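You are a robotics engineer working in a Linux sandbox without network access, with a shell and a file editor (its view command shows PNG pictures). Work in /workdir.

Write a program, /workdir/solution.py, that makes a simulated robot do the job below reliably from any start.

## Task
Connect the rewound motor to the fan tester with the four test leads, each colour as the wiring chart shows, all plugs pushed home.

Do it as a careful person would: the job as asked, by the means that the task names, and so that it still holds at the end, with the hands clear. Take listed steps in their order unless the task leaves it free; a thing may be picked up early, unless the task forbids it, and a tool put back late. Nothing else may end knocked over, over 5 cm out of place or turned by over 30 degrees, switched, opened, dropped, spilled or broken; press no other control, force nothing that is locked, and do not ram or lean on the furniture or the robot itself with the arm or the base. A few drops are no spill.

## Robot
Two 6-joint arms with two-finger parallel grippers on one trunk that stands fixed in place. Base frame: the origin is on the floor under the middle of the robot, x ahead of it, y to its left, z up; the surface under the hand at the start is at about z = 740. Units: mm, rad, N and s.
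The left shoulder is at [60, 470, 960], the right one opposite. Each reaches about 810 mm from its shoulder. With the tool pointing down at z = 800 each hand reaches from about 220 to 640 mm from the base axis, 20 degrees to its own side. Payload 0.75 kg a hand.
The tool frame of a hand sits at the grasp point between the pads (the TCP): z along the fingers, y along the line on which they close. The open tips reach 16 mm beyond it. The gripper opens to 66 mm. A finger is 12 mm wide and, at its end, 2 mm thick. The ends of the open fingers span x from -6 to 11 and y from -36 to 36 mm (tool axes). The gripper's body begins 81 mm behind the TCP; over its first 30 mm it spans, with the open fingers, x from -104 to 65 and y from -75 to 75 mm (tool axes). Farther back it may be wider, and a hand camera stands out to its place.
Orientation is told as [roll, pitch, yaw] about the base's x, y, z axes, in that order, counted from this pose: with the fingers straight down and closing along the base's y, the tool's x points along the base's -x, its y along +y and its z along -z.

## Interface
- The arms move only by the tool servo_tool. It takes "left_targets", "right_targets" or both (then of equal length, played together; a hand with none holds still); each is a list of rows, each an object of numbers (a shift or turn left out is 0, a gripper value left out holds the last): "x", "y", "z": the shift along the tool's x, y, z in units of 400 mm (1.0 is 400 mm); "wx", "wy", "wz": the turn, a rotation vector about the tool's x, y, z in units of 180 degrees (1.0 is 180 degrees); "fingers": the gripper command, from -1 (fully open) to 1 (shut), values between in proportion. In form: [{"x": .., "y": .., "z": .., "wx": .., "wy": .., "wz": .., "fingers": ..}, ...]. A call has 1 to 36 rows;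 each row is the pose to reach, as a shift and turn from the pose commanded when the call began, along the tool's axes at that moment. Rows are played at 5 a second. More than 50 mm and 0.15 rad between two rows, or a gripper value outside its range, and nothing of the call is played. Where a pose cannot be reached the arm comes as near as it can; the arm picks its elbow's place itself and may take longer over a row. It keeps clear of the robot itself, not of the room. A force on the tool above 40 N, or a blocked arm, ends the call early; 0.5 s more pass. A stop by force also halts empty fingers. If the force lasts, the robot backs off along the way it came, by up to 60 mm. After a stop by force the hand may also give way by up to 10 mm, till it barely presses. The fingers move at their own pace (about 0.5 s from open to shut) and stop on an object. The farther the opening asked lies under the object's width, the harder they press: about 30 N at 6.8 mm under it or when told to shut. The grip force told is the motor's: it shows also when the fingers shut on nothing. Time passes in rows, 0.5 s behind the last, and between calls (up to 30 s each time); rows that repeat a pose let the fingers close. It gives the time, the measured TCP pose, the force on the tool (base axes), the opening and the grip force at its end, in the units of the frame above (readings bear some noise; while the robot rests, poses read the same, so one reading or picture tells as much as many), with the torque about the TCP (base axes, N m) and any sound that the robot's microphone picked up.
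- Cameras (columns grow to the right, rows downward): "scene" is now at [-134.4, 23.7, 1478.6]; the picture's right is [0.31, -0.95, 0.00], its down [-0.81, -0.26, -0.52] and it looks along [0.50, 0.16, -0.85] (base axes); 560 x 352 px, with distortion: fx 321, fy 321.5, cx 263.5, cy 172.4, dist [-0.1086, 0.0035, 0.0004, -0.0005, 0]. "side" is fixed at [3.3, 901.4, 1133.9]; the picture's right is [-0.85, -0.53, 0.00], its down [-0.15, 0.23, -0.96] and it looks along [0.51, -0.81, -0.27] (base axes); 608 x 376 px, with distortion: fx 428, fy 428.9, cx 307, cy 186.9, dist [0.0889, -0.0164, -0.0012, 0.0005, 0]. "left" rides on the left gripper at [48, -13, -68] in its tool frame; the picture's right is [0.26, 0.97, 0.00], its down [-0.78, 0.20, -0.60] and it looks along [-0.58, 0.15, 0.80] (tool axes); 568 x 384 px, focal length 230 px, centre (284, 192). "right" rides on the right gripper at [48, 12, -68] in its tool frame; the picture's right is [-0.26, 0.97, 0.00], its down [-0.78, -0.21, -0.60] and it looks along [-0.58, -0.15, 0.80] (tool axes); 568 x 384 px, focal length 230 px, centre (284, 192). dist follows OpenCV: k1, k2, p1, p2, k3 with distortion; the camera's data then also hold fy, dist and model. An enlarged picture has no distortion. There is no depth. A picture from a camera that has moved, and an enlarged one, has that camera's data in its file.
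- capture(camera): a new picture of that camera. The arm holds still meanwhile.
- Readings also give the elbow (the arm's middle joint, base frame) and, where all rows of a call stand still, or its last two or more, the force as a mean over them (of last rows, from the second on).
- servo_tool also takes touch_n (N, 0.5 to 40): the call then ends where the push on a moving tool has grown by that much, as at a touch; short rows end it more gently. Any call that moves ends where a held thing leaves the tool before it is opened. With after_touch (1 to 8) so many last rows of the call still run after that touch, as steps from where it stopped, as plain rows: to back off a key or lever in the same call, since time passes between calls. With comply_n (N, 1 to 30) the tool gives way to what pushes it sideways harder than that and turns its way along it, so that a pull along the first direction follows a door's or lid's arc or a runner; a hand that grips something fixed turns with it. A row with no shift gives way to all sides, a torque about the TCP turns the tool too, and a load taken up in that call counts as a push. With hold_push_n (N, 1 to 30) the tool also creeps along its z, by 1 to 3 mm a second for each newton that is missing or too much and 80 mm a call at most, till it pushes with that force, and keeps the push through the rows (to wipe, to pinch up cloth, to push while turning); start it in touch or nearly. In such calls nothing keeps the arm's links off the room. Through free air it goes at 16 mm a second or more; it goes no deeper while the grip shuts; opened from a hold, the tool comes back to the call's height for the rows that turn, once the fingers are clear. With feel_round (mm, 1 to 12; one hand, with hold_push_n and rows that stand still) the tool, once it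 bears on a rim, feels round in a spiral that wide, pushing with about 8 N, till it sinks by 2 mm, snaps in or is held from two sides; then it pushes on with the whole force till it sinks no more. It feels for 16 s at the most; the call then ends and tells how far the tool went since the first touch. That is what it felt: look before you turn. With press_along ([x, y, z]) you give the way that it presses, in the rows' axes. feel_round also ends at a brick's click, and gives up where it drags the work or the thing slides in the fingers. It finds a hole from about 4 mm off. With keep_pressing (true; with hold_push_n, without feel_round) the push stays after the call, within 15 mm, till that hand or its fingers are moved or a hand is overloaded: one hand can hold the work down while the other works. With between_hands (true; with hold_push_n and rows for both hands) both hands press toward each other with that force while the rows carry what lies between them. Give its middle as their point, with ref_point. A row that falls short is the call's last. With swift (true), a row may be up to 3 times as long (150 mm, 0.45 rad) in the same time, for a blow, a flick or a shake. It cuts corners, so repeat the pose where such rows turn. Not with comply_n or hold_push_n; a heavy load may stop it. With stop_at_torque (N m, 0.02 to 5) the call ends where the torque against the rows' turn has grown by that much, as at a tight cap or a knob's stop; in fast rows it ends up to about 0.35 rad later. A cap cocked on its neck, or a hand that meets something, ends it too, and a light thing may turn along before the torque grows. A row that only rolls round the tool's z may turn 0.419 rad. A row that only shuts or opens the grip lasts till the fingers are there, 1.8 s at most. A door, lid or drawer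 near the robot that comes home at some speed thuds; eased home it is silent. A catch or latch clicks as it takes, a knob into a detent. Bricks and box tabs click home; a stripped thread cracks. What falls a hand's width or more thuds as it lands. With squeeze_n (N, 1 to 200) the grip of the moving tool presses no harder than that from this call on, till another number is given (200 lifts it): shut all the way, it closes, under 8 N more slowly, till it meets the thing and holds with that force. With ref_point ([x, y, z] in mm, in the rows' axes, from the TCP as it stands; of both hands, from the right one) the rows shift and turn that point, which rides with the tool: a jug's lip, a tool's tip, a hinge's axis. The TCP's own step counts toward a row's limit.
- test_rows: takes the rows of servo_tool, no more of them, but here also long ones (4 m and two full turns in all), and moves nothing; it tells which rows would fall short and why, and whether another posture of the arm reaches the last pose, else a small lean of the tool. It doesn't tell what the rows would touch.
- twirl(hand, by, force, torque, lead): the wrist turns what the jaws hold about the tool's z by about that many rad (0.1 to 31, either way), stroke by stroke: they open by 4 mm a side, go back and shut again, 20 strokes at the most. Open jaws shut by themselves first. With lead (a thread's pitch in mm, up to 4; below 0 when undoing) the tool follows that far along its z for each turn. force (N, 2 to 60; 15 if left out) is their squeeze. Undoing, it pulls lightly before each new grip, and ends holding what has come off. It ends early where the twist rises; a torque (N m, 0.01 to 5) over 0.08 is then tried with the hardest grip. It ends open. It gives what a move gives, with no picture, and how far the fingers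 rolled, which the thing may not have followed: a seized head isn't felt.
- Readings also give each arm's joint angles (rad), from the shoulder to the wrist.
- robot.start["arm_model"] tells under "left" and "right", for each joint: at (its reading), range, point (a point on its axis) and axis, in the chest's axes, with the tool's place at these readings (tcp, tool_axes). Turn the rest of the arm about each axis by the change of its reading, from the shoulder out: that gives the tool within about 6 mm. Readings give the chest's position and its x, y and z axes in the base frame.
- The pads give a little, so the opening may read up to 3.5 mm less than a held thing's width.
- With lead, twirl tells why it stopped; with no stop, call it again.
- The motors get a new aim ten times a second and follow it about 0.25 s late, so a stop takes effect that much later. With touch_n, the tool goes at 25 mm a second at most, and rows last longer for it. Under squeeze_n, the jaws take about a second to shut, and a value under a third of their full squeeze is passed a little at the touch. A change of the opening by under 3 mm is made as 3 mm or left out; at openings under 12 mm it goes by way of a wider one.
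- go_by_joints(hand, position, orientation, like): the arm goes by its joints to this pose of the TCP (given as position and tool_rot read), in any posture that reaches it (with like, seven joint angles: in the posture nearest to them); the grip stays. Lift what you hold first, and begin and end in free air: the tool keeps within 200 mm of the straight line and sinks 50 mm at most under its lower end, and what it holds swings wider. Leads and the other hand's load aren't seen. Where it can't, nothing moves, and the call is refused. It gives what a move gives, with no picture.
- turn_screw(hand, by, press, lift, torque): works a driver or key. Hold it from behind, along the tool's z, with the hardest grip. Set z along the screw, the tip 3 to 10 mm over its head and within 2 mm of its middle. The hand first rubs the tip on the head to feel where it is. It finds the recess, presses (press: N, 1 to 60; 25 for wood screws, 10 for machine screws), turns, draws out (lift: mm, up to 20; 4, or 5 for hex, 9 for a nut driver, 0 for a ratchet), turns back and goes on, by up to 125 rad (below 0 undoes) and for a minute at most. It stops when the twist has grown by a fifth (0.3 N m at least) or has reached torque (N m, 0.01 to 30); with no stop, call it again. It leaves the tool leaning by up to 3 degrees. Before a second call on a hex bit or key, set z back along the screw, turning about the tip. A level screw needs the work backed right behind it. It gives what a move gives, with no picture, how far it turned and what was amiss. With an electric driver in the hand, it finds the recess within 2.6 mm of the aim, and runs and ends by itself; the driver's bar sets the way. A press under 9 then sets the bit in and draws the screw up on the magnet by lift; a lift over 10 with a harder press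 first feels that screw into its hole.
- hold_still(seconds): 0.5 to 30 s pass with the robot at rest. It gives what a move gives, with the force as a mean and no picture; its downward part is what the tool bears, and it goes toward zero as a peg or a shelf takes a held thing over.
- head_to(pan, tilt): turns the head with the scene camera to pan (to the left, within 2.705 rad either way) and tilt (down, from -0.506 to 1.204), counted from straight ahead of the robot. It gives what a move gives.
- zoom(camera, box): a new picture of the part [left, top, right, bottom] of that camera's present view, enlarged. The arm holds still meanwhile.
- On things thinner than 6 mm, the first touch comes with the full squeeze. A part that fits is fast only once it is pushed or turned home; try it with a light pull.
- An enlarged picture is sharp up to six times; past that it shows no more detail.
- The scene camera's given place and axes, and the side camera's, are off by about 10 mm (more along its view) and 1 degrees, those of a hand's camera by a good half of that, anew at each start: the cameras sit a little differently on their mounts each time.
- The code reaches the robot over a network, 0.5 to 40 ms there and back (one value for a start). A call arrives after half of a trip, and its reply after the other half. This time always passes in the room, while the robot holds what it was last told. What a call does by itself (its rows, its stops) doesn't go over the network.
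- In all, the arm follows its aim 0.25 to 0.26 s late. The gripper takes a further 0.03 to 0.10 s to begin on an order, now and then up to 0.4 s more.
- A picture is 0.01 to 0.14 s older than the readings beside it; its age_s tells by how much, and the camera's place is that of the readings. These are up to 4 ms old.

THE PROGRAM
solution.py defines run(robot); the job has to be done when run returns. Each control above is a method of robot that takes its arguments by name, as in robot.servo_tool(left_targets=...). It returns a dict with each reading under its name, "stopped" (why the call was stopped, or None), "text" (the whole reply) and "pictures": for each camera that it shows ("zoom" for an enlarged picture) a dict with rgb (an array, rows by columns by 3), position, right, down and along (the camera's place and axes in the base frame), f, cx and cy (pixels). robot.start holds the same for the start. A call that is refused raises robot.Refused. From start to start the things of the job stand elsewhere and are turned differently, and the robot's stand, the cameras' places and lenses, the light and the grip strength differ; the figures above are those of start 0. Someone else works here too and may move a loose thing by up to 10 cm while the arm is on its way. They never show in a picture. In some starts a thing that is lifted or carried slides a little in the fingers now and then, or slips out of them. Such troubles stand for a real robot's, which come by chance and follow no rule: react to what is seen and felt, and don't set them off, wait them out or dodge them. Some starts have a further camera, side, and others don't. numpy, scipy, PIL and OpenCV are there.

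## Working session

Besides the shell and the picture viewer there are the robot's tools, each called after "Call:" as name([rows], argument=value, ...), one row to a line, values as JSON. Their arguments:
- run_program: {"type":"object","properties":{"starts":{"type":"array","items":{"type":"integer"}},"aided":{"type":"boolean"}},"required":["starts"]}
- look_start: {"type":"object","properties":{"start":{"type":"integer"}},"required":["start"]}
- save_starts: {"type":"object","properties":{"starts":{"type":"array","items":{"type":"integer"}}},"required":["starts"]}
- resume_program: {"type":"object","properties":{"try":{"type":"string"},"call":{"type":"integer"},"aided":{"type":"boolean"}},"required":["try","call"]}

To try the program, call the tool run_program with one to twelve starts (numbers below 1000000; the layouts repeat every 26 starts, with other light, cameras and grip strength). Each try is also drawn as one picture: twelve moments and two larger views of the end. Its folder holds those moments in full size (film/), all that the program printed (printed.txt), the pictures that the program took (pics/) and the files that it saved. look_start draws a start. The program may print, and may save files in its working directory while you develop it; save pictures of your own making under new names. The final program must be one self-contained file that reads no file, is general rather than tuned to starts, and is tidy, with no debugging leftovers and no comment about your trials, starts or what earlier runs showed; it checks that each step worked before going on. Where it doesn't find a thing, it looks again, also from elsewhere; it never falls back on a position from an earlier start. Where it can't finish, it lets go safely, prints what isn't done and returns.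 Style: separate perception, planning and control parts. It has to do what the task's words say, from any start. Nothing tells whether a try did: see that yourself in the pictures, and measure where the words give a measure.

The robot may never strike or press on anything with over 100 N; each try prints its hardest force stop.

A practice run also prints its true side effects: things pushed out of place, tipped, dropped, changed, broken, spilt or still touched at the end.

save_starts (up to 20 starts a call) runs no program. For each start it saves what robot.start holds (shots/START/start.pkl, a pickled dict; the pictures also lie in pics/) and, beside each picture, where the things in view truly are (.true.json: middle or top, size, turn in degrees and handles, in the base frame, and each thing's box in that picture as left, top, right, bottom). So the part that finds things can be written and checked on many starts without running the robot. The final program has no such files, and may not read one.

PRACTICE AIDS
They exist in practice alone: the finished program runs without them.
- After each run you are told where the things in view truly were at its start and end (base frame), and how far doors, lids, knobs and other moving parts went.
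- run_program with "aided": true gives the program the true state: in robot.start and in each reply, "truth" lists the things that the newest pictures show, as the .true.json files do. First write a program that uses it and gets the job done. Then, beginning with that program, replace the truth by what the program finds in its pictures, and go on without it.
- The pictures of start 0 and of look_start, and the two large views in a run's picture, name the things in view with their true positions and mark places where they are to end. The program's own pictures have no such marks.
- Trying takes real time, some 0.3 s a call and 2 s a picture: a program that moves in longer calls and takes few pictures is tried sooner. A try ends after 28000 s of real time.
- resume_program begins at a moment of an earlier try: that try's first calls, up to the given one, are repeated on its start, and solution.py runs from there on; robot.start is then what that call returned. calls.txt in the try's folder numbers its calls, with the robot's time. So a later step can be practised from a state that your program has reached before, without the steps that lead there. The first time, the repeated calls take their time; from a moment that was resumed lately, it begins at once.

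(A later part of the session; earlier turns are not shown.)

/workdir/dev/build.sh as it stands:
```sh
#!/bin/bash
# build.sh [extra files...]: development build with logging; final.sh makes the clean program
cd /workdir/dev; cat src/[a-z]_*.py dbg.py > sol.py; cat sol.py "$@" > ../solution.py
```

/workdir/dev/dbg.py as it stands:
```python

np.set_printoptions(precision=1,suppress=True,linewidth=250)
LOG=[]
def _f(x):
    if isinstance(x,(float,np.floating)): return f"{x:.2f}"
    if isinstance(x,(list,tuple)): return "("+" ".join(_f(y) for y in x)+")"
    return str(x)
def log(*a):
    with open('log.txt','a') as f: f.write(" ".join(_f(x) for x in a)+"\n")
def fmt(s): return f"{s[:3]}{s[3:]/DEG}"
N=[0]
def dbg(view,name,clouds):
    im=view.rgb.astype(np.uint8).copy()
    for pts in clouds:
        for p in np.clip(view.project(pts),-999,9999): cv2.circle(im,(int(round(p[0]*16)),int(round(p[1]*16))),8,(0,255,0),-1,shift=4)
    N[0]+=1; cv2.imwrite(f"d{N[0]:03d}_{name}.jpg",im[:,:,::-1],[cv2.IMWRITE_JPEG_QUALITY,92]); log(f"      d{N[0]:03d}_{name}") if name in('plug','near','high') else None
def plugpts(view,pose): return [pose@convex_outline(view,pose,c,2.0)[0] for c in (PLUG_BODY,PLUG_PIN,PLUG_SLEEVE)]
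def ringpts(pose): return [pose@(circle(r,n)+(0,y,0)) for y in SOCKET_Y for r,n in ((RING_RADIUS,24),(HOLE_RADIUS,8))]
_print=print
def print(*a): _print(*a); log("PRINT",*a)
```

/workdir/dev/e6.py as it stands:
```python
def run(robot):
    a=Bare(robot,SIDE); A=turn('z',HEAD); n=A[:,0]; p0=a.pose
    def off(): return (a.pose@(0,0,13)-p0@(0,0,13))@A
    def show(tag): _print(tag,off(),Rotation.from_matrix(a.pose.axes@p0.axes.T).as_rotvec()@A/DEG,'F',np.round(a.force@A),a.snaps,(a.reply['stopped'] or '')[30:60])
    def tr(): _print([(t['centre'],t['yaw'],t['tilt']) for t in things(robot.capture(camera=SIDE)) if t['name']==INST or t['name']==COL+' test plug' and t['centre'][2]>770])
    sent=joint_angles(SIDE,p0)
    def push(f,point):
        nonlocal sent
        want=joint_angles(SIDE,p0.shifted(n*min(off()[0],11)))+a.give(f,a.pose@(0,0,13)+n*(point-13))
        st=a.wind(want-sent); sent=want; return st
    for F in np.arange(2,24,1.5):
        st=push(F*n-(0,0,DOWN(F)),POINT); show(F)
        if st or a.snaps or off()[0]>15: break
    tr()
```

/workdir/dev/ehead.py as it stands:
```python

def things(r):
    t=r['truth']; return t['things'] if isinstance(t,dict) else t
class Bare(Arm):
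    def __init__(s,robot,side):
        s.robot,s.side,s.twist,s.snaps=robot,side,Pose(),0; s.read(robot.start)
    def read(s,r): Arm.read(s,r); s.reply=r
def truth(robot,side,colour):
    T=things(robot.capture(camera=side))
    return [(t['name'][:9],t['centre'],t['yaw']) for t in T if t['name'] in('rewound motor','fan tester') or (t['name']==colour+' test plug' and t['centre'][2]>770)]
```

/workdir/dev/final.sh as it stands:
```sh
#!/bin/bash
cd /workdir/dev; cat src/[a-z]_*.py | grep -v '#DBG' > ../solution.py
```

Call:
resume_program(try="017_start1", call=48, aided=true)

```text
start 1: the program ran to its end; ended at 71 s after 8 calls; force stops 0; side effects: tl black lead a is still touched; picture: runs/022_start1/film.png
truly, at the start (base frame, mm): yellow test lead middle [335.0, 129.0, 743.0]; yellow test plug middle [382.0, 397.0, 746.0], turned 25.0 degrees; yellow test plug middle [280.0, -137.0, 746.0], turned 39.0 degrees; black test lead middle [325.0, 114.0, 745.0]; black test plug middle [323.0, 373.0, 746.0], turned -144.0 degrees; black test plug middle [320.0, -143.0, 746.0], turned -46.0 degrees; red test lead middle [371.0, 0.0, 743.0]; red test plug middle [379.0, 272.0, 746.0], turned -163.0 degrees; red test plug middle [379.0, -270.0, 746.0], turned -1.0 degrees; blue test lead middle [433.0, -51.0, 743.0]; blue test plug middle [399.0, 207.0, 746.0], turned -144.0 degrees; blue test plug middle [469.0, -308.0, 746.0], turned -10.0 degrees; fan tester middle [533.0, -48.0, 815.0], turned -91.0 degrees; rewound motor middle [558.0, 204.0, 805.0], turned -75.0 degrees; cabin fan rotor middle [337.0, -424.0, 754.0], turned -50.0 degrees
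truly, at the end (base frame, mm): yellow test lead middle [333.0, 129.0, 743.0]; yellow test plug middle [382.0, 397.0, 746.0], turned 48.0 degrees; yellow test plug middle [280.0, -137.0, 746.0], turned 68.0 degrees; black test lead middle [338.0, 91.0, 753.0]; black test plug middle [469.0, 205.0, 788.0], turned 69.0 degrees; black test plug middle [320.0, -143.0, 746.0], turned -168.0 degrees; red test lead middle [371.0, 0.0, 743.0]; red test plug middle [379.0, 272.0, 746.0], turned -163.0 degrees; red test plug middle [379.0, -270.0, 746.0], turned -1.0 degrees; blue test lead middle [433.0, -51.0, 743.0]; blue test plug middle [399.0, 207.0, 746.0], turned -144.0 degrees; blue test plug middle [469.0, -308.0, 746.0], turned -10.0 degrees; rewound motor middle [558.0, 204.0, 805.0], turned -75.0 degrees; knurled thumb screw middle [338.0, -572.0, 757.0], turned -90.0 degrees; knurled thumb screw middle [292.0, -572.0, 757.0], turned -90.0 degrees; fan tester middle [533.0, -48.0, 815.0], turned -91.0 degrees
2.0 [ 0.8  0.4 -0. ] [ 0.1  0.1 -0.5] F [-10.   8.   5.] 0 
3.5 [3.2 0.4 0. ] [ 0.  -0.1 -0.9] F [-11.   8.   4.] 0 
5.0 [ 4.6  0.5 -0.3] [ 0.3 -0.2 -0.8] F [-16.  11.   5.] 0 
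6.5 [ 5.7  0.5 -0.5] [ 0.4 -0.2 -0.6] F [-22.  13.   7.] 0 
8.0 [ 6.   0.4 -0.5] [ 0.4 -0.2 -0.6] F [-21.  12.   5.] 0 
9.5 [ 7.7  0.4 -0.3] [ 0.5 -0.4 -0.8] F [-22.  11.   5.] 0 
11.0 [10.1  1.  -0.5] [ 0.8 -0.6 -1.5] F [-22.  11.   3.] 1 
[([469.0, 205.0, 788.0], 70.0, 91), ([558.0, 204.0, 805.0], -75.0, 0)]
```

```bash
cd /workdir/dev; echo "SIDE,COL,HEAD,INST,POINT='left','black',15*DEG,'rewound motor',35; DOWN=lambda F:0.5*F" > e0.py; ./build.sh ehead.py e0.py e6.py
```

```text
(no output)
```

Call:
resume_program(try="017_start1", call=48, aided=true)

```text
start 1: the program ran to its end; ended at 75 s after 13 calls; force stops 1, the hardest at 40 N; side effects: tl black lead a is still touched; picture: runs/023_start1/film.png
truly, at the start (base frame, mm): yellow test lead middle [335.0, 129.0, 743.0]; yellow test plug middle [382.0, 397.0, 746.0], turned 25.0 degrees; yellow test plug middle [280.0, -137.0, 746.0], turned 39.0 degrees; black test lead middle [325.0, 114.0, 745.0]; black test plug middle [323.0, 373.0, 746.0], turned -144.0 degrees; black test plug middle [320.0, -143.0, 746.0], turned -46.0 degrees; red test lead middle [371.0, 0.0, 743.0]; red test plug middle [379.0, 272.0, 746.0], turned -163.0 degrees; red test plug middle [379.0, -270.0, 746.0], turned -1.0 degrees; blue test lead middle [433.0, -51.0, 743.0]; blue test plug middle [399.0, 207.0, 746.0], turned -144.0 degrees; blue test plug middle [469.0, -308.0, 746.0], turned -10.0 degrees; fan tester middle [533.0, -48.0, 815.0], turned -91.0 degrees; rewound motor middle [558.0, 204.0, 805.0], turned -75.0 degrees; cabin fan rotor middle [337.0, -424.0, 754.0], turned -50.0 degrees
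truly, at the end (base frame, mm): yellow test lead middle [333.0, 129.0, 743.0]; yellow test plug middle [382.0, 397.0, 746.0], turned 48.0 degrees; yellow test plug middle [280.0, -137.0, 746.0], turned 86.0 degrees; black test lead middle [337.0, 90.0, 752.0]; black test plug middle [465.0, 203.0, 787.0], turned 40.0 degrees; black test plug middle [320.0, -143.0, 746.0], turned -167.0 degrees; red test lead middle [371.0, 0.0, 743.0]; red test plug middle [379.0, 272.0, 746.0], turned -163.0 degrees; red test plug middle [379.0, -270.0, 746.0], turned -1.0 degrees; blue test lead middle [433.0, -51.0, 743.0]; blue test plug middle [399.0, 207.0, 746.0], turned -144.0 degrees; blue test plug middle [469.0, -308.0, 746.0], turned -10.0 degrees; rewound motor middle [558.0, 204.0, 805.0], turned -75.0 degrees; knurled thumb screw middle [338.0, -572.0, 757.0], turned -90.0 degrees; knurled thumb screw middle [292.0, -572.0, 757.0], turned -90.0 degrees; fan tester middle [533.0, -48.0, 815.0], turned -91.0 degrees
2.0 [ 1.   0.4 -0. ] [ 0.1  0.1 -0.5] F [-10.   8.   5.] 0 
3.5 [ 3.3  0.5 -0.1] [ 0.2 -0.3 -0.6] F [-10.   7.   5.] 0 
5.0 [ 4.6  0.6 -0.5] [ 0.2 -0.4 -0.6] F [-16.  12.   7.] 0 
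6.5 [ 5.4  0.5 -0.4] [ 0.5 -0.1 -0.5] F [-19.  12.   8.] 0 
8.0 [ 6.1  0.5 -0.8] [ 0.6 -0.1 -0.6] F [-22.  13.  10.] 0 
9.5 [ 6.4  0.4 -0.9] [ 0.6 -0.1 -0.6] F [-24.  13.  12.] 0 
11.0 [ 6.6  0.5 -1. ] [ 0.6 -0.1 -0.6] F [-26.  13.  12.] 0 
12.5 [ 6.7  0.5 -1.2] [ 0.7 -0.2 -0.6] F [-26.   9.  14.] 0 
14.0 [ 6.7  0.5 -1.4] [ 0.8 -0.2 -0.7] F [-29.  14.  12.] 0 
15.5 [ 6.9  0.5 -1.6] [ 0.9 -0.2 -0.8] F [-32.  14.  15.] 0 
17.0 [ 7.1  0.4 -1.9] [ 0.9 -0.3 -0.8] F [-32.  11.  15.] 0 
18.5 [ 6.5  0.3 -1.3] [ 1.  -0.1 -0.8] F [-1. -1.  6.] 0 the force on the tool passed i
[([465.0, 203.0, 787.0], 40.0, 93), ([558.0, 204.0, 805.0], -75.0, 0)]
```

```bash
cd /workdir/dev; wc -l src/*; cat build.sh final.sh; cat src/a_head.py src/b_view.py
```

```text
  129 src/a_head.py
  198 src/b_view.py
  115 src/c_plug.py
  125 src/d_panel.py
   79 src/e_chart.py
   39 src/h_kin.py
  202 src/i_plan.py
  142 src/m_arm.py
  187 src/p_skills.py
  187 src/t_job.py
 1403 total
#!/bin/bash
# build.sh [extra files...]: development build with logging; final.sh makes the clean program
cd /workdir/dev; cat src/[a-z]_*.py dbg.py > sol.py; cat sol.py "$@" > ../solution.py
#!/bin/bash
cd /workdir/dev; cat src/[a-z]_*.py | grep -v '#DBG' > ../solution.py
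"""Connect the rewound motor to the fan tester with the four test leads.

The head camera finds the two socket panels and the plugs and reads the wiring chart. Each plug
is then taken from the bench by a tilted hand, lined up with its socket by that hand's camera,
pushed home and checked. Units: mm, rad, N. Poses are in the base frame unless told otherwise.
"""
import itertools
from dataclasses import dataclass, field

import cv2
import numpy as np
from scipy import ndimage
from scipy.spatial.transform import Rotation

# =================================================================================================
# Geometry and the shapes of things
# =================================================================================================

DEG = np.pi / 180
BENCH_Z = 740.0
SIDES = ("left", "right")
COLOURS = ("black", "blue", "yellow", "red")

# A plug's frame: origin in the middle of its square body, x toward the pin, z up.
BODY_LENGTH, BODY_WIDTH, PIN_LENGTH, SLEEVE_LENGTH = 30.0, 13.0, 14.0, 10.0
PIN_TIP = BODY_LENGTH / 2 + PIN_LENGTH
PLUG_Z = BENCH_Z + BODY_WIDTH / 2

# A panel's frame: origin on its face amid the sockets, x into the panel, y to the left, z up.
SOCKET_Y = np.array([69.0, 23.0, -23.0, -69.0])
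SOCKET_Z = BENCH_Z + 48.5
RING_RADIUS, HOLE_RADIUS = 10.55, 2.15

# The instruments behind their panels, as blocks: from x, to x, half width, height over the bench.
INSTRUMENT_BLOCKS = {"motor": ((0, 30, 100, 86), (30, 145, 100, 130)), "tester": ((0, 130, 105, 150),)}

FINGER_END = 16.0
TOOL_DOWN = np.diag([-1.0, 1.0, -1.0])


def unit(vector):
    vector = np.asarray(vector, float)
    return vector / np.maximum(np.linalg.norm(vector, axis=-1, keepdims=True), 1e-9)


def wrapped(angle):
    return (angle + np.pi) % (2 * np.pi) - np.pi


def ramp(value, low, high):
    return np.clip((value - low) / (high - low), 0.0, 1.0)


def grid(*axes):
    """All combinations of the axes' values, one to a row."""
    return np.stack(np.meshgrid(*axes, indexing="ij"), -1).reshape(-1, len(axes)).astype(float)


def turn(axes, *angles):
    """The rotation by these angles about the named axes, each carried along by those before."""
    return Rotation.from_euler(axes.upper(), angles if len(angles) > 1 else angles[0]).as_matrix()


class Pose:
    """A rigid placement. pose @ pose chains two of them, pose @ points carries points."""

    def __init__(self, position=(0, 0, 0), axes=None):
        self.position = np.array(position, float)
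        self.axes = np.eye(3) if axes is None else np.array(axes, float)

    def __matmul__(self, other):
        if isinstance(other, Pose):
            return Pose(self @ other.position, self.axes @ other.axes)
        return np.asarray(other, float) @ self.axes.T + self.position

    @property
    def inverse(self):
        return Pose(-self.position @ self.axes, self.axes.T)

    @property
    def heading(self):
        return np.arctan2(self.axes[1, 0], self.axes[0, 0])

    def shifted(self, shift):
        """This pose, moved along the axes that it is given in."""
        return Pose(self.position + shift, self.axes)

    def stepped(self, step):
        """This pose, moved by a shift and a rotation vector in its own axes."""
        return self @ Pose(step[:3], Rotation.from_rotvec(step[3:]).as_matrix())

    def step_to(self, other):
        gap = self.inverse @ other
        return np.r_[gap.position, Rotation.from_matrix(gap.axes).as_rotvec()]


def level_pose(x, y, z, heading):
    return Pose((x, y, z), turn("z", heading))


def finger_corners(sign, opening, length=60.0):
    """Corners of one finger in the tool frame: of its end first, then of a cut this far behind."""
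    corners = []
    for back in (0.0, length):
        inner, outer = opening / 2 + 0.09 * back, opening / 2 + 1.4 + 0.442 * back
        near, far = 5.06 + 0.217 * back, -5.06 - 0.316 * back
        corners += [(x, sign * y, FINGER_END - back)
                    for x, y in ((near, inner), (far, inner), (far, outer), (near, outer))]
    return np.array(corners)


def rounded_body(radius=1.5):
    """Points on the eight rounded corners of a plug's body."""
    half = np.array([BODY_LENGTH, BODY_WIDTH, BODY_WIDTH]) / 2 - radius
    octant = unit(grid(*[range(4)] * 3)[1:]) * radius + half
    return (grid(*[(-1, 1)] * 3)[:, None] * octant).reshape(-1, 3)


def turned_part(*cuts):
    """Points on circles about the x axis, each given as (x, radius)."""
    angle = np.linspace(0, 2 * np.pi, 24, endpoint=False)
    return np.array([(x, r * np.cos(a), r * np.sin(a)) for x, r in cuts for a in angle])


PLUG_BODY = rounded_body()
PLUG_PIN = turned_part((BODY_LENGTH / 2, 2.0), (PIN_TIP - 2, 2.0), (PIN_TIP, 0.5))
PLUG_SLEEVE = turned_part((-BODY_LENGTH / 2, 4.2), (-BODY_LENGTH / 2 - SLEEVE_LENGTH, 3.0))
PLUG_CORD = turned_part((-BODY_LENGTH / 2 - SLEEVE_LENGTH + 1, 3.0), (-45, 8.0))


# =================================================================================================
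# Perception: pictures and outline fitting
# =================================================================================================

class View:
    """A picture with its camera's pose (x right, y down, z along the view)."""

    def __init__(self, picture, camera=None, tool=None, opening=None):
        self.rgb = np.asarray(picture["rgb"], np.float32)
        axes = np.stack([picture["right"], picture["down"], picture["along"]], 1)
        self.camera = camera or Pose(picture["position"], Rotation.from_matrix(axes).as_matrix())
        self.focal = np.array([picture["f"], picture.get("fy") or picture["f"]])
        self.centre = np.array([picture["cx"], picture["cy"]]) - 0.5
        self.bulge = 0.0 if picture.get("dist") is None else picture["dist"][0]
        self.size = np.array(self.rgb.shape[1::-1])
        self.tool = tool
        self.clear = np.ones(self.rgb.shape[:2], np.float32)
        if opening is not None:
            for sign in (1, -1):
                self.hide(tool @ finger_corners(sign, opening, 72.0), 0.3)

    def project(self, points):
        local = self.camera.inverse @ points
        flat = local[..., :2] / np.maximum(local[..., 2:], 1.0)
        if self.bulge:
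            flat = flat * (1 + self.bulge * np.minimum((flat ** 2).sum(-1, keepdims=True), 2.0))
        return flat * self.focal + self.centre

    def rays(self, pixels):
        flat = (np.asarray(pixels, float) - self.centre) / self.focal
        return np.concatenate([flat, np.ones_like(flat[..., :1])], -1) @ self.camera.axes.T

    def on_plane(self, pixels, plane, axis):
        """Where the pixels' rays meet the plane across this axis of a pose, in that pose's frame."""
        origin, rays = plane.inverse @ self.camera.position, self.rays(pixels) @ plane.axes
        return origin - rays * (origin[axis] / rays[..., axis:axis + 1])

    def scale_at(self, point):
        """Pixels to a millimetre at this point."""
        return self.focal[0] / max((self.camera.inverse @ point)[2], 1.0)

    def silhouette(self, points, margin=0.0):
        """Mask of the convex shape spanned by the points, grown by a margin in mm."""
        mask = np.zeros(self.clear.shape, np.uint8)
        hull = np.round(cv2.convexHull(self.project(points).astype(np.float32)) * 8).astype(np.int32)
        cv2.fillConvexPoly(mask, hull, 1, shift=3)
        if margin:
            width = 2 * round(margin * self.scale_at(points.mean(0))) + 1
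            cv2.polylines(mask, [hull], True, 1, min(width, 99), shift=3)
        return mask.astype(np.float32)

    def hide(self, points, margin):
        """Mark what the convex shape covers as not to be relied on."""
        self.clear *= 1 - self.silhouette(points, margin)

    def warp(self, image, points):
        """The image at a two-dimensional array of points; 0 outside the picture."""
        return sample(image, self.project(points))


def sample(image, pixels):
    """The image between its pixels, at an array of places of any shape; 0 outside."""
    places = np.asarray(pixels, np.float32).reshape(-1, 2)
    count = len(places)
    places = np.pad(places, ((0, -count % 512), (0, 0))).reshape(-1, 512, 2)
    if not count:
        return np.zeros(np.shape(pixels)[:-1] + image.shape[2:], np.float32)
    values = cv2.remap(image, np.clip(places, -1e4, 1e4), None, cv2.INTER_LINEAR)
    return values.reshape((-1,) + image.shape[2:])[:count].reshape(np.shape(pixels)[:-1] + image.shape[2:])


def blurred(image, sigma):
    return cv2.GaussianBlur(image, (0, 0), sigma)


@dataclass
class Edges:
    """Points of a model's outline in one view; the image falls off along their normals."""
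    view: View
    image: np.ndarray
    points: np.ndarray
    normals: np.ndarray
    least_step: float


def outline_normals(view, pose, points, tangents, outward):
    """Unit normals, in the picture, of an outline with these tangents and outward directions."""
    here = view.project(pose @ points)
    along = unit(view.project(pose @ (points + 0.01 * tangents)) - here)
    normals = along[:, ::-1] * (1, -1)
    side = ((view.project(pose @ (points + 0.01 * outward)) - here) * normals).sum(1)
    return normals * np.sign(side)[:, None]


def convex_outline(view, pose, cloud, spacing):
    """Evenly spread points of a convex shape's outline, with their normals in the picture."""
    pixels = view.project(pose @ cloud)
    order = cv2.convexHull(pixels.astype(np.float32), returnPoints=False)[:, 0]
    order = np.r_[order, order[0]]
    sides = np.diff(pixels[order], axis=0)
    run = np.r_[0, np.cumsum(np.linalg.norm(sides, axis=1))]
    at = np.arange(0, run[-1], max(spacing * view.scale_at(pose.position), 1.5))
    points = np.stack([np.interp(at, run, cloud[order, axis]) for axis in range(3)], 1)
    normals = unit(sides[np.searchsorted(run, at, "right") - 1])[:, ::-1] * (1, -1)
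    side = ((view.project(pose @ points) - pixels.mean(0)) * normals).sum(1)
    return points, normals * np.sign(side)[:, None]


def search_edges(edges, pose, reach):
    """For each outline point the sharpest fall of the image within reach (mm) along its normal.

    Returns the pixels found, whether each point can be seen, and whether it showed an edge.
    """
    view = edges.view
    half = max(2.5, reach * view.scale_at(pose @ edges.points.mean(0)))
    offsets = np.arange(-np.ceil(half) - 2, np.ceil(half) + 2.1, 0.5)
    start = view.project(pose @ edges.points)
    lines = start[:, None] + offsets[:, None] * edges.normals[:, None]
    across = edges.normals[:, None, ::-1] * (1, -1)
    profile = sum(sample(edges.image, lines + k * across) for k in (-1, 0, 1)) / 3
    usable = ndimage.minimum_filter1d(sample(view.clear, lines), 7, axis=1) > 0.9
    fall = -ndimage.gaussian_filter1d(profile, 1.8, axis=1, order=1, mode="nearest") * 6
    fall = np.where(usable, fall, 0.0)
    best = (fall * (1 - 0.3 * (offsets / half) ** 2))[:, 3:-3].argmax(1) + 3
    rows = np.arange(len(best))
    before, peak, after = (fall[rows, best + k] for k in (-1, 0, 1))
    between = np.clip((before - after) / np.minimum(2 * (before - 2 * peak + after), -1e-9), -1, 1)
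    found = start + (offsets[best] + 0.5 * between)[:, None] * edges.normals
    good = (peak > edges.least_step) & usable[rows, best - 1] & usable[rows, best + 1]
    return found, usable[:, len(offsets) // 2], good


@dataclass
class Fit:
    """A fitted pose, the share of the visible outline that agrees with it, and how much did."""
    pose: Pose
    share: float
    count: int


def fit_outline(outline, guess, spread, reaches, prior=None, tolerance=0.35):
    """Move a model till its outline lies on the pictures' edges.

    outline(pose) gives a list of Edges. spread is the doubt (mm, rad) in the prior pose along its
    own axes. The search narrows through the reaches (mm); tolerance (mm) is what counts as agreeing.
    """
    pose, prior, stiffness = guess, prior or guess, 1 / np.asarray(spread, float)
    visible, agreeing = 0, 0
    for reach in reaches:
        matches, visible = [], 0
        for edges in outline(pose):
            if len(edges.points):
                found, seen, good = search_edges(edges, pose, reach)
                visible += (seen | good).sum()
                scale = edges.view.scale_at(pose @ edges.points.mean(0))
                matches.append((edges.view, edges.points[good], found[good], edges.normals[good] / scale))
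        if sum(len(match[1]) for match in matches) < 6:
            return Fit(pose, 0.0, 0)

        def misses(trial):
            return np.concatenate([((view.project(trial @ points) - found) * normals).sum(1)
                                   for view, points, found, normals in matches])

        for narrowing in (1.0, 0.5, 0.25, 0.15):
            miss = misses(pose)
            slopes = np.stack([misses(pose.stepped(s)) - miss for s in np.eye(6) * 1e-4], 1) / 1e-4
            width = max(reach * narrowing, 0.4 * tolerance)
            weight = 1 / (1 + (miss / width) ** 2) / (width + tolerance)
            step = np.linalg.lstsq(np.r_[slopes * weight[:, None], np.diag(stiffness)],
                                   np.r_[-miss * weight, pose.step_to(prior) * stiffness], rcond=None)[0]
            pose = pose.stepped(step)
        agreeing = int((np.abs(misses(pose)) < tolerance).sum())
    return Fit(pose, agreeing / max(visible, 1), agreeing)


def calibrate_hand_camera(picture, tool, opening):
    """The hand camera's true pose in the tool frame, from the outline of the open fingers."""
    view = View(picture)
    stated = tool.inverse @ view.camera
    darkness = -blurred(view.rgb.max(2), 0.7)
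    points, tangents, outward = [], [], []
    for sign in (1, -1):
        corners = finger_corners(sign, opening, 1.0)
        for first, second, length, count, out in ((3, 7, 32, 14, (1, sign, 0)), (1, 5, 50, 14, (-1, 0, 0)),
                                                  (0, 1, 1, 6, (0, 0, 1))):
            run = (corners[second] - corners[first]) * length
            points += [corners[first] + run * part for part in np.linspace(0.12, 0.9, count)]
            tangents += [unit(run)] * count
            outward += [out] * count
    points, tangents, outward = np.array(points), np.array(tangents), np.array(outward, float)

    def outline(pose):
        return [Edges(view, darkness, points, outline_normals(view, pose, points, tangents, outward), 10.0)]

    fit = fit_outline(outline, tool, (6, 6, 6, 0.012, 0.012, 0.012), (12, 8, 4, 2, 1, 1), tolerance=0.2)
    return fit.pose.inverse @ tool @ stated, fit.share
```

```bash
cd /workdir/dev; cat src/c_plug.py src/d_panel.py
```

```text
# =================================================================================================
# Perception: plugs
# =================================================================================================

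# Weights of red, green and blue that make each plug stand out from wood, shadow and panels.
CONTRAST = {"black": (-2, 0, 1), "red": (1, -2, 0), "yellow": (0, 1, -2), "blue": (-1.3, 0, 1)}


def wood_colour(view):
    """The bench top's colour in this view, by which all other colours are judged."""
    rgb = view.rgb[::3, ::3][view.clear[::3, ::3] > 0] + 4
    warm, cool = np.log(rgb[:, 0] / rgb[:, 1]), np.log(rgb[:, 2] / rgb[:, 1])
    woody = (warm > 0.08) & (warm < 0.55) & (cool < -0.08) & (cool > -0.6) & (rgb[:, 1] > 45)
    return np.median(rgb[woody], 0) if woody.sum() > 200 else np.array([140.0, 108.0, 82.0])


def colour_mask(view, colour):
    """From 0 to 1: how surely each pixel shows a plug of this colour, or "wood"."""
    logs = np.log(blurred(view.rgb, 0.8) + 4) - np.log(wood_colour(view))
    red, blue, light = logs[..., 0] - logs[..., 1], logs[..., 2] - logs[..., 1], logs[..., 1]
    factors = {
        "red": [(red, 0.3, 0.6), (logs[..., 0], -0.9, -0.6)],
        "yellow": [(blue, -0.3, -0.6), (red, 0.45, 0.25), (light, -0.9, -0.6)],
        "blue": [(blue, 0.4, 0.65), (red, -0.25, -0.45)],
        "black": [(blue - red, 0.05, 0.2), (light, -0.2, -0.55), (blue - red, 1.1, 0.8)],
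        "wood": [(np.hypot(red, blue), 0.3, 0.2), (light, -1.1, -0.8)],
    }[colour]
    return (np.prod([ramp(*factor) for factor in factors], 0) * view.clear).astype(np.float32)


def plug_match(view, mask, places, headings):
    """How well a plug lying at each of the places with each of the headings explains the mask."""
    sight = places.mean(0) - view.camera.position
    smear = sight[:2] / abs(sight[2]) * BODY_WIDTH / 2
    body = grid(np.linspace(-13, 13, 7), (-5, 0, 5))
    sleeve, pin = grid((-19, -22, -25), (0,)), grid((22, 26), (0,))
    cord = grid((-34, -42), np.arange(-9, 10, 3))
    scores = np.empty((len(places), len(headings)))
    for index, heading in enumerate(headings):
        axes = turn("z", heading)[:, :2]
        ahead, aside = np.abs(smear @ axes[:2]) + (BODY_LENGTH / 2 + 2.5, BODY_WIDTH / 2 + 2.5)
        border = np.r_[grid(np.linspace(-12, 12, 5), (-aside, aside)), grid((ahead,), (-5, 5))]

        def seen(pattern):
            return view.warp(mask, places[:, None] + pattern @ axes.T)

        tail = seen(cord).reshape(len(places), 2, -1).max(2).mean(1)
        scores[:, index] = (seen(body).mean(1) - seen(border).mean(1)
                            + 0.15 * (seen(sleeve).mean(1) + tail) - 0.1 * seen(pin).mean(1))
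    return scores


def find_plugs(view, colour, centre, extent):
    """Plugs of this colour on the bench within the extent about a centre, as (score, pose)."""
    mask, wood = colour_mask(view, colour), colour_mask(view, "wood")
    xs, ys = (np.arange(c - e, c + e, 1.5) for c, e in zip(centre, extent))
    places = grid(xs, ys, (PLUG_Z,)).reshape(len(xs), len(ys), 3)
    top = view.warp(mask, places)
    blobs = (blurred(top, 3.0) - blurred(top, 10.0)) * (blurred(view.warp(wood, places), 12.0) > 0.2)
    peaks = np.argwhere((blobs == ndimage.maximum_filter(blobs, 17)) & (blobs > 0.3))
    plugs = []
    for peak in sorted(map(tuple, peaks), key=lambda at: -blobs[at])[:14]:
        place, heading = places[peak], 0.0
        for shifts, turns in ((np.arange(-9, 10, 3.0), np.arange(0, 360, 12.0)),
                              (np.arange(-3, 3.1, 1.0), np.arange(-10, 11, 2.5))):
            near, headings = place + grid(shifts, shifts, (0,)), heading + turns * DEG
            scores = ndimage.uniform_filter1d(plug_match(view, mask, near, headings), 3, axis=1, mode="nearest")
            at, angle = np.unravel_index(scores.argmax(), scores.shape)
            place, heading = near[at], headings[angle]
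        pose = level_pose(*place, wrapped(heading))
        whole = view.warp(view.clear, pose @ grid((-28, 0, 24), (-7, 7), (0,))).min() > 0.9
        flanks = view.warp(wood, pose @ grid(np.arange(-15, 16, 5), (-22, -17, 17, 22), (0,)))
        if whole and flanks.mean() > 0.3:
            plugs.append((scores.max(), pose))
    return best_apart(plugs)


def best_apart(plugs, least_score=0.7):
    """The scored plugs that are good enough, best first, without repeats."""
    kept = []
    for score, pose in sorted(plugs, key=lambda plug: -plug[0]):
        if score > least_score and all(np.linalg.norm(pose.position - p.position) > 40 for _, p in kept):
            kept.append((score, pose))
    return kept


def fit_plug(view, colour, guess, spread, reaches):
    """Fit a plug's body and cable sleeve to a close view."""
    image = blurred(view.rgb @ np.float32(CONTRAST[colour]), 0.8)

    def outline(pose):
        edges = []
        for part, others in ((PLUG_BODY, (PLUG_PIN, PLUG_SLEEVE, PLUG_CORD)), (PLUG_SLEEVE, (PLUG_BODY, PLUG_CORD))):
            points, normals = convex_outline(view, pose, part, 0.5)
            covered = sum(view.silhouette(pose @ other, 0.5) for other in others)
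            free = sample(covered, view.project(pose @ points)) < 0.1
            edges.append(Edges(view, image, points[free], normals[free], 12.0))
        return edges

    return fit_outline(outline, guess, spread, reaches)


def fit_held_plug(view, colour, held):
    """Fit the plug between the fingers, allowing for a slide. Poses are in the tool frame."""
    fits = [fit_plug(view, colour, view.tool @ held.stepped((ahead, 0, up, 0, 0, 0)),
                     (3, 0.3, 3, 0.005, 0.04, 0.005), (2.5, 1.5, 1, 1))
            for ahead, up in ((0, 0), (-5, 0), (5, 0), (0, -3), (0, 3))]
    best = max(fits, key=lambda fit: fit.count * fit.share)
    return Fit(view.tool.inverse @ best.pose, best.share, best.count)


def hide_plug(view, pose):
    for part in (PLUG_BODY, PLUG_PIN, PLUG_SLEEVE):
        view.hide(pose @ part, 0.5)

# =================================================================================================
# Perception: socket panels
# =================================================================================================

@dataclass
class Panel:
    """An instrument's socket panel: its pose, its print, and the colours plugged in, by socket."""
    name: str
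    pose: Pose
    pattern: np.ndarray
    words: np.ndarray
    plugs: dict = field(default_factory=dict)


def facing(face, socket, roll, gap, above=0.0):
    """The pose of a plug that points at a socket with its tip this gap before a panel's face."""
    return face @ Pose((-PIN_TIP - gap, SOCKET_Y[socket], above), turn("x", roll))


def hide_standing_plugs(view, face, sockets):
    for socket in sockets:
        view.hide(face @ grid((-44, 0), SOCKET_Y[socket] + np.array((-8, 8)), (-8, 8)), 0.5)


def circle(radius, count):
    """Points of a circle on a panel's face, about its origin."""
    angle = np.linspace(0, 2 * np.pi, count, endpoint=False)
    return radius * np.stack([0 * angle, np.cos(angle), np.sin(angle)], 1)


def find_socket_rows(view, centre, extent):
    """Rows of four sockets (dark holes amid even, light rings) near a place, as (score, pose)."""
    light = np.log(blurred(view.rgb[..., 0], 0.7) + 4)
    xs, ys = (np.arange(c - e, c + e, 1.0) for c, e in zip(centre, extent))
    places = grid(xs, ys, (SOCKET_Z,)).reshape(len(xs), len(ys), 3)
    ring = np.stack([view.warp(light, places + point) for point in circle(6.5, 10)])
    holes = np.clip(2 * ring.min(0) - ring.max(0) - view.warp(light, places), 0, 0.5)
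    holes = ndimage.maximum_filter(holes * (view.warp(view.clear, places) > 0.9), 3)
    headings = np.arange(-50, 50.1, 1.0) * DEG
    scores = np.zeros((len(headings),) + holes.shape, np.float32)
    for score, heading in zip(scores, headings):
        for y in SOCKET_Y:
            shift = np.array([[1, 0, -y * np.cos(heading)], [0, 1, y * np.sin(heading)]])
            score += cv2.warpAffine(holes, shift, holes.shape[::-1]) / 2
    scores, rows = ndimage.uniform_filter(scores, 3), []
    for _ in range(2):
        angle, i, j = np.unravel_index(scores.argmax(), scores.shape)
        rows.append((scores[angle, i, j], level_pose(*places[i, j], headings[angle])))
        scores[:, np.linalg.norm(places - places[i, j], axis=2) < 170] = 0
    return best_apart(rows, 0.8)


def face_points(ys, zs):
    """Points of a panel's face as the rows and columns of a picture taken from the front."""
    return np.stack(np.broadcast_arrays(0.0, ys[None, ::-1], zs[::-1, None]), -1)


def face_pattern(view, pose, margin=(0, 0)):
    """The print about the sockets, 1 mm a pixel and freed of shading, and where it can be seen."""
    aside, up = margin
    pixels = view.project(pose @ face_points(np.arange(-95.0 - aside, 96 + aside), np.arange(-15.0 - up, 33 + up)))
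    seen = (sample(view.clear, pixels) > 0.9).astype(np.float32)
    light = np.sqrt(sample(view.rgb[..., 0], pixels)) * seen
    fine, coarse = (blurred(light, sigma) / (blurred(seen, sigma) + 1e-3) for sigma in (1.2, 5.0))
    return (fine - coarse) * seen, seen


def match_face(view, panel, guess, reach):
    """Where a panel's print shows within reach (aside, up) of a guess: (correlation, pose)."""
    pattern, weight = panel.pattern.copy(), np.ones_like(panel.pattern)
    for socket in panel.plugs:
        column = int(95 - SOCKET_Y[socket])
        pattern[22:, column - 16:column + 17] = weight[22:, column - 16:column + 17] = 0

    def best_at(depth, roll):
        pose = guess.shifted(depth * (guess.position - view.camera.position)) @ Pose(axes=turn("x", roll * DEG))
        image, seen = face_pattern(view, pose, reach)
        product, shown, power = (cv2.matchTemplate(first, second, cv2.TM_CCORR) for first, second in (
            (image, pattern), (seen, pattern ** 2), (image ** 2, weight)))
        scores = product / np.sqrt(np.maximum(shown, 0.5 * (pattern ** 2).sum()) * np.maximum(power, 1.0))
        row, column = np.unravel_index(scores.argmax(), scores.shape)
        return scores.max(), pose @ Pose((0, reach[0] - column, reach[1] - row)), depth, roll

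    best = (0.0, guess, 0.0, 0.0)
    for depths, rolls in ((np.arange(-0.15, 0.16, 0.05), np.arange(-12, 13, 4)), ((-0.02, 0, 0.02), (-1.5, 0, 1.5))):
        best = max((best_at(*trial) for trial in grid(depths, rolls) + best[2:]), key=lambda match: match[0])
    return best[:2]


def fit_sockets(views, guess, spread, reaches, prior=None):
    """Fit a panel's pose to its rings and holes, in views taken from one camera pose."""
    lights = [blurred(view.rgb[..., 0], 0.7) for view in views]

    def outline(pose):
        edges = []
        for radius, count, sign, step in ((RING_RADIUS, 48, 1, 5.0), (HOLE_RADIUS, 20, -1, 20.0)):
            outward = np.tile(circle(1.0, count), (4, 1))
            points = radius * outward + np.repeat(grid((0,), SOCKET_Y, (0,)), count, 0)
            for view, light in zip(views, lights):
                normals = outline_normals(view, pose, points, np.cross((1, 0, 0), outward), outward)
                edges.append(Edges(view, sign * light, points, normals, step))
        return edges

    return fit_outline(outline, guess, spread, reaches, prior)


def stood_on_bench(view, face):
    """The upright pose, at the sockets' known height, that shows them where this pose does."""
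    ends = view.on_plane(view.project(face @ grid((0,), SOCKET_Y[::3], (0,))), Pose((0, 0, SOCKET_Z)), 2)
    across = ends[0] - ends[1]
    return level_pose(*ends.mean(0)[:2], SOCKET_Z, np.arctan2(-across[0], across[1]))


def fit_upright(view, guess):
    """Fit the pose of a panel that stands on the bench to a view from afar."""
    return stood_on_bench(view, fit_sockets([view], guess, (3, 3, 0.3, 0.003, 0.003, 0.05), (2, 1, 1)).pose)


def describe_panel(view, face):
    """The panel at this pose. The motor's is dark and the tester's light."""
    ring, ground = (np.median(view.warp(view.rgb[..., 1], face @ circle(radius, 12) + face.axes[:, 1] * 23))
                    for radius in (6.5, 15.0))
    name = "motor" if ground < 0.5 * ring else "tester"
    return Panel(name, face, face_pattern(view, face)[0], socket_words(view, face))
```

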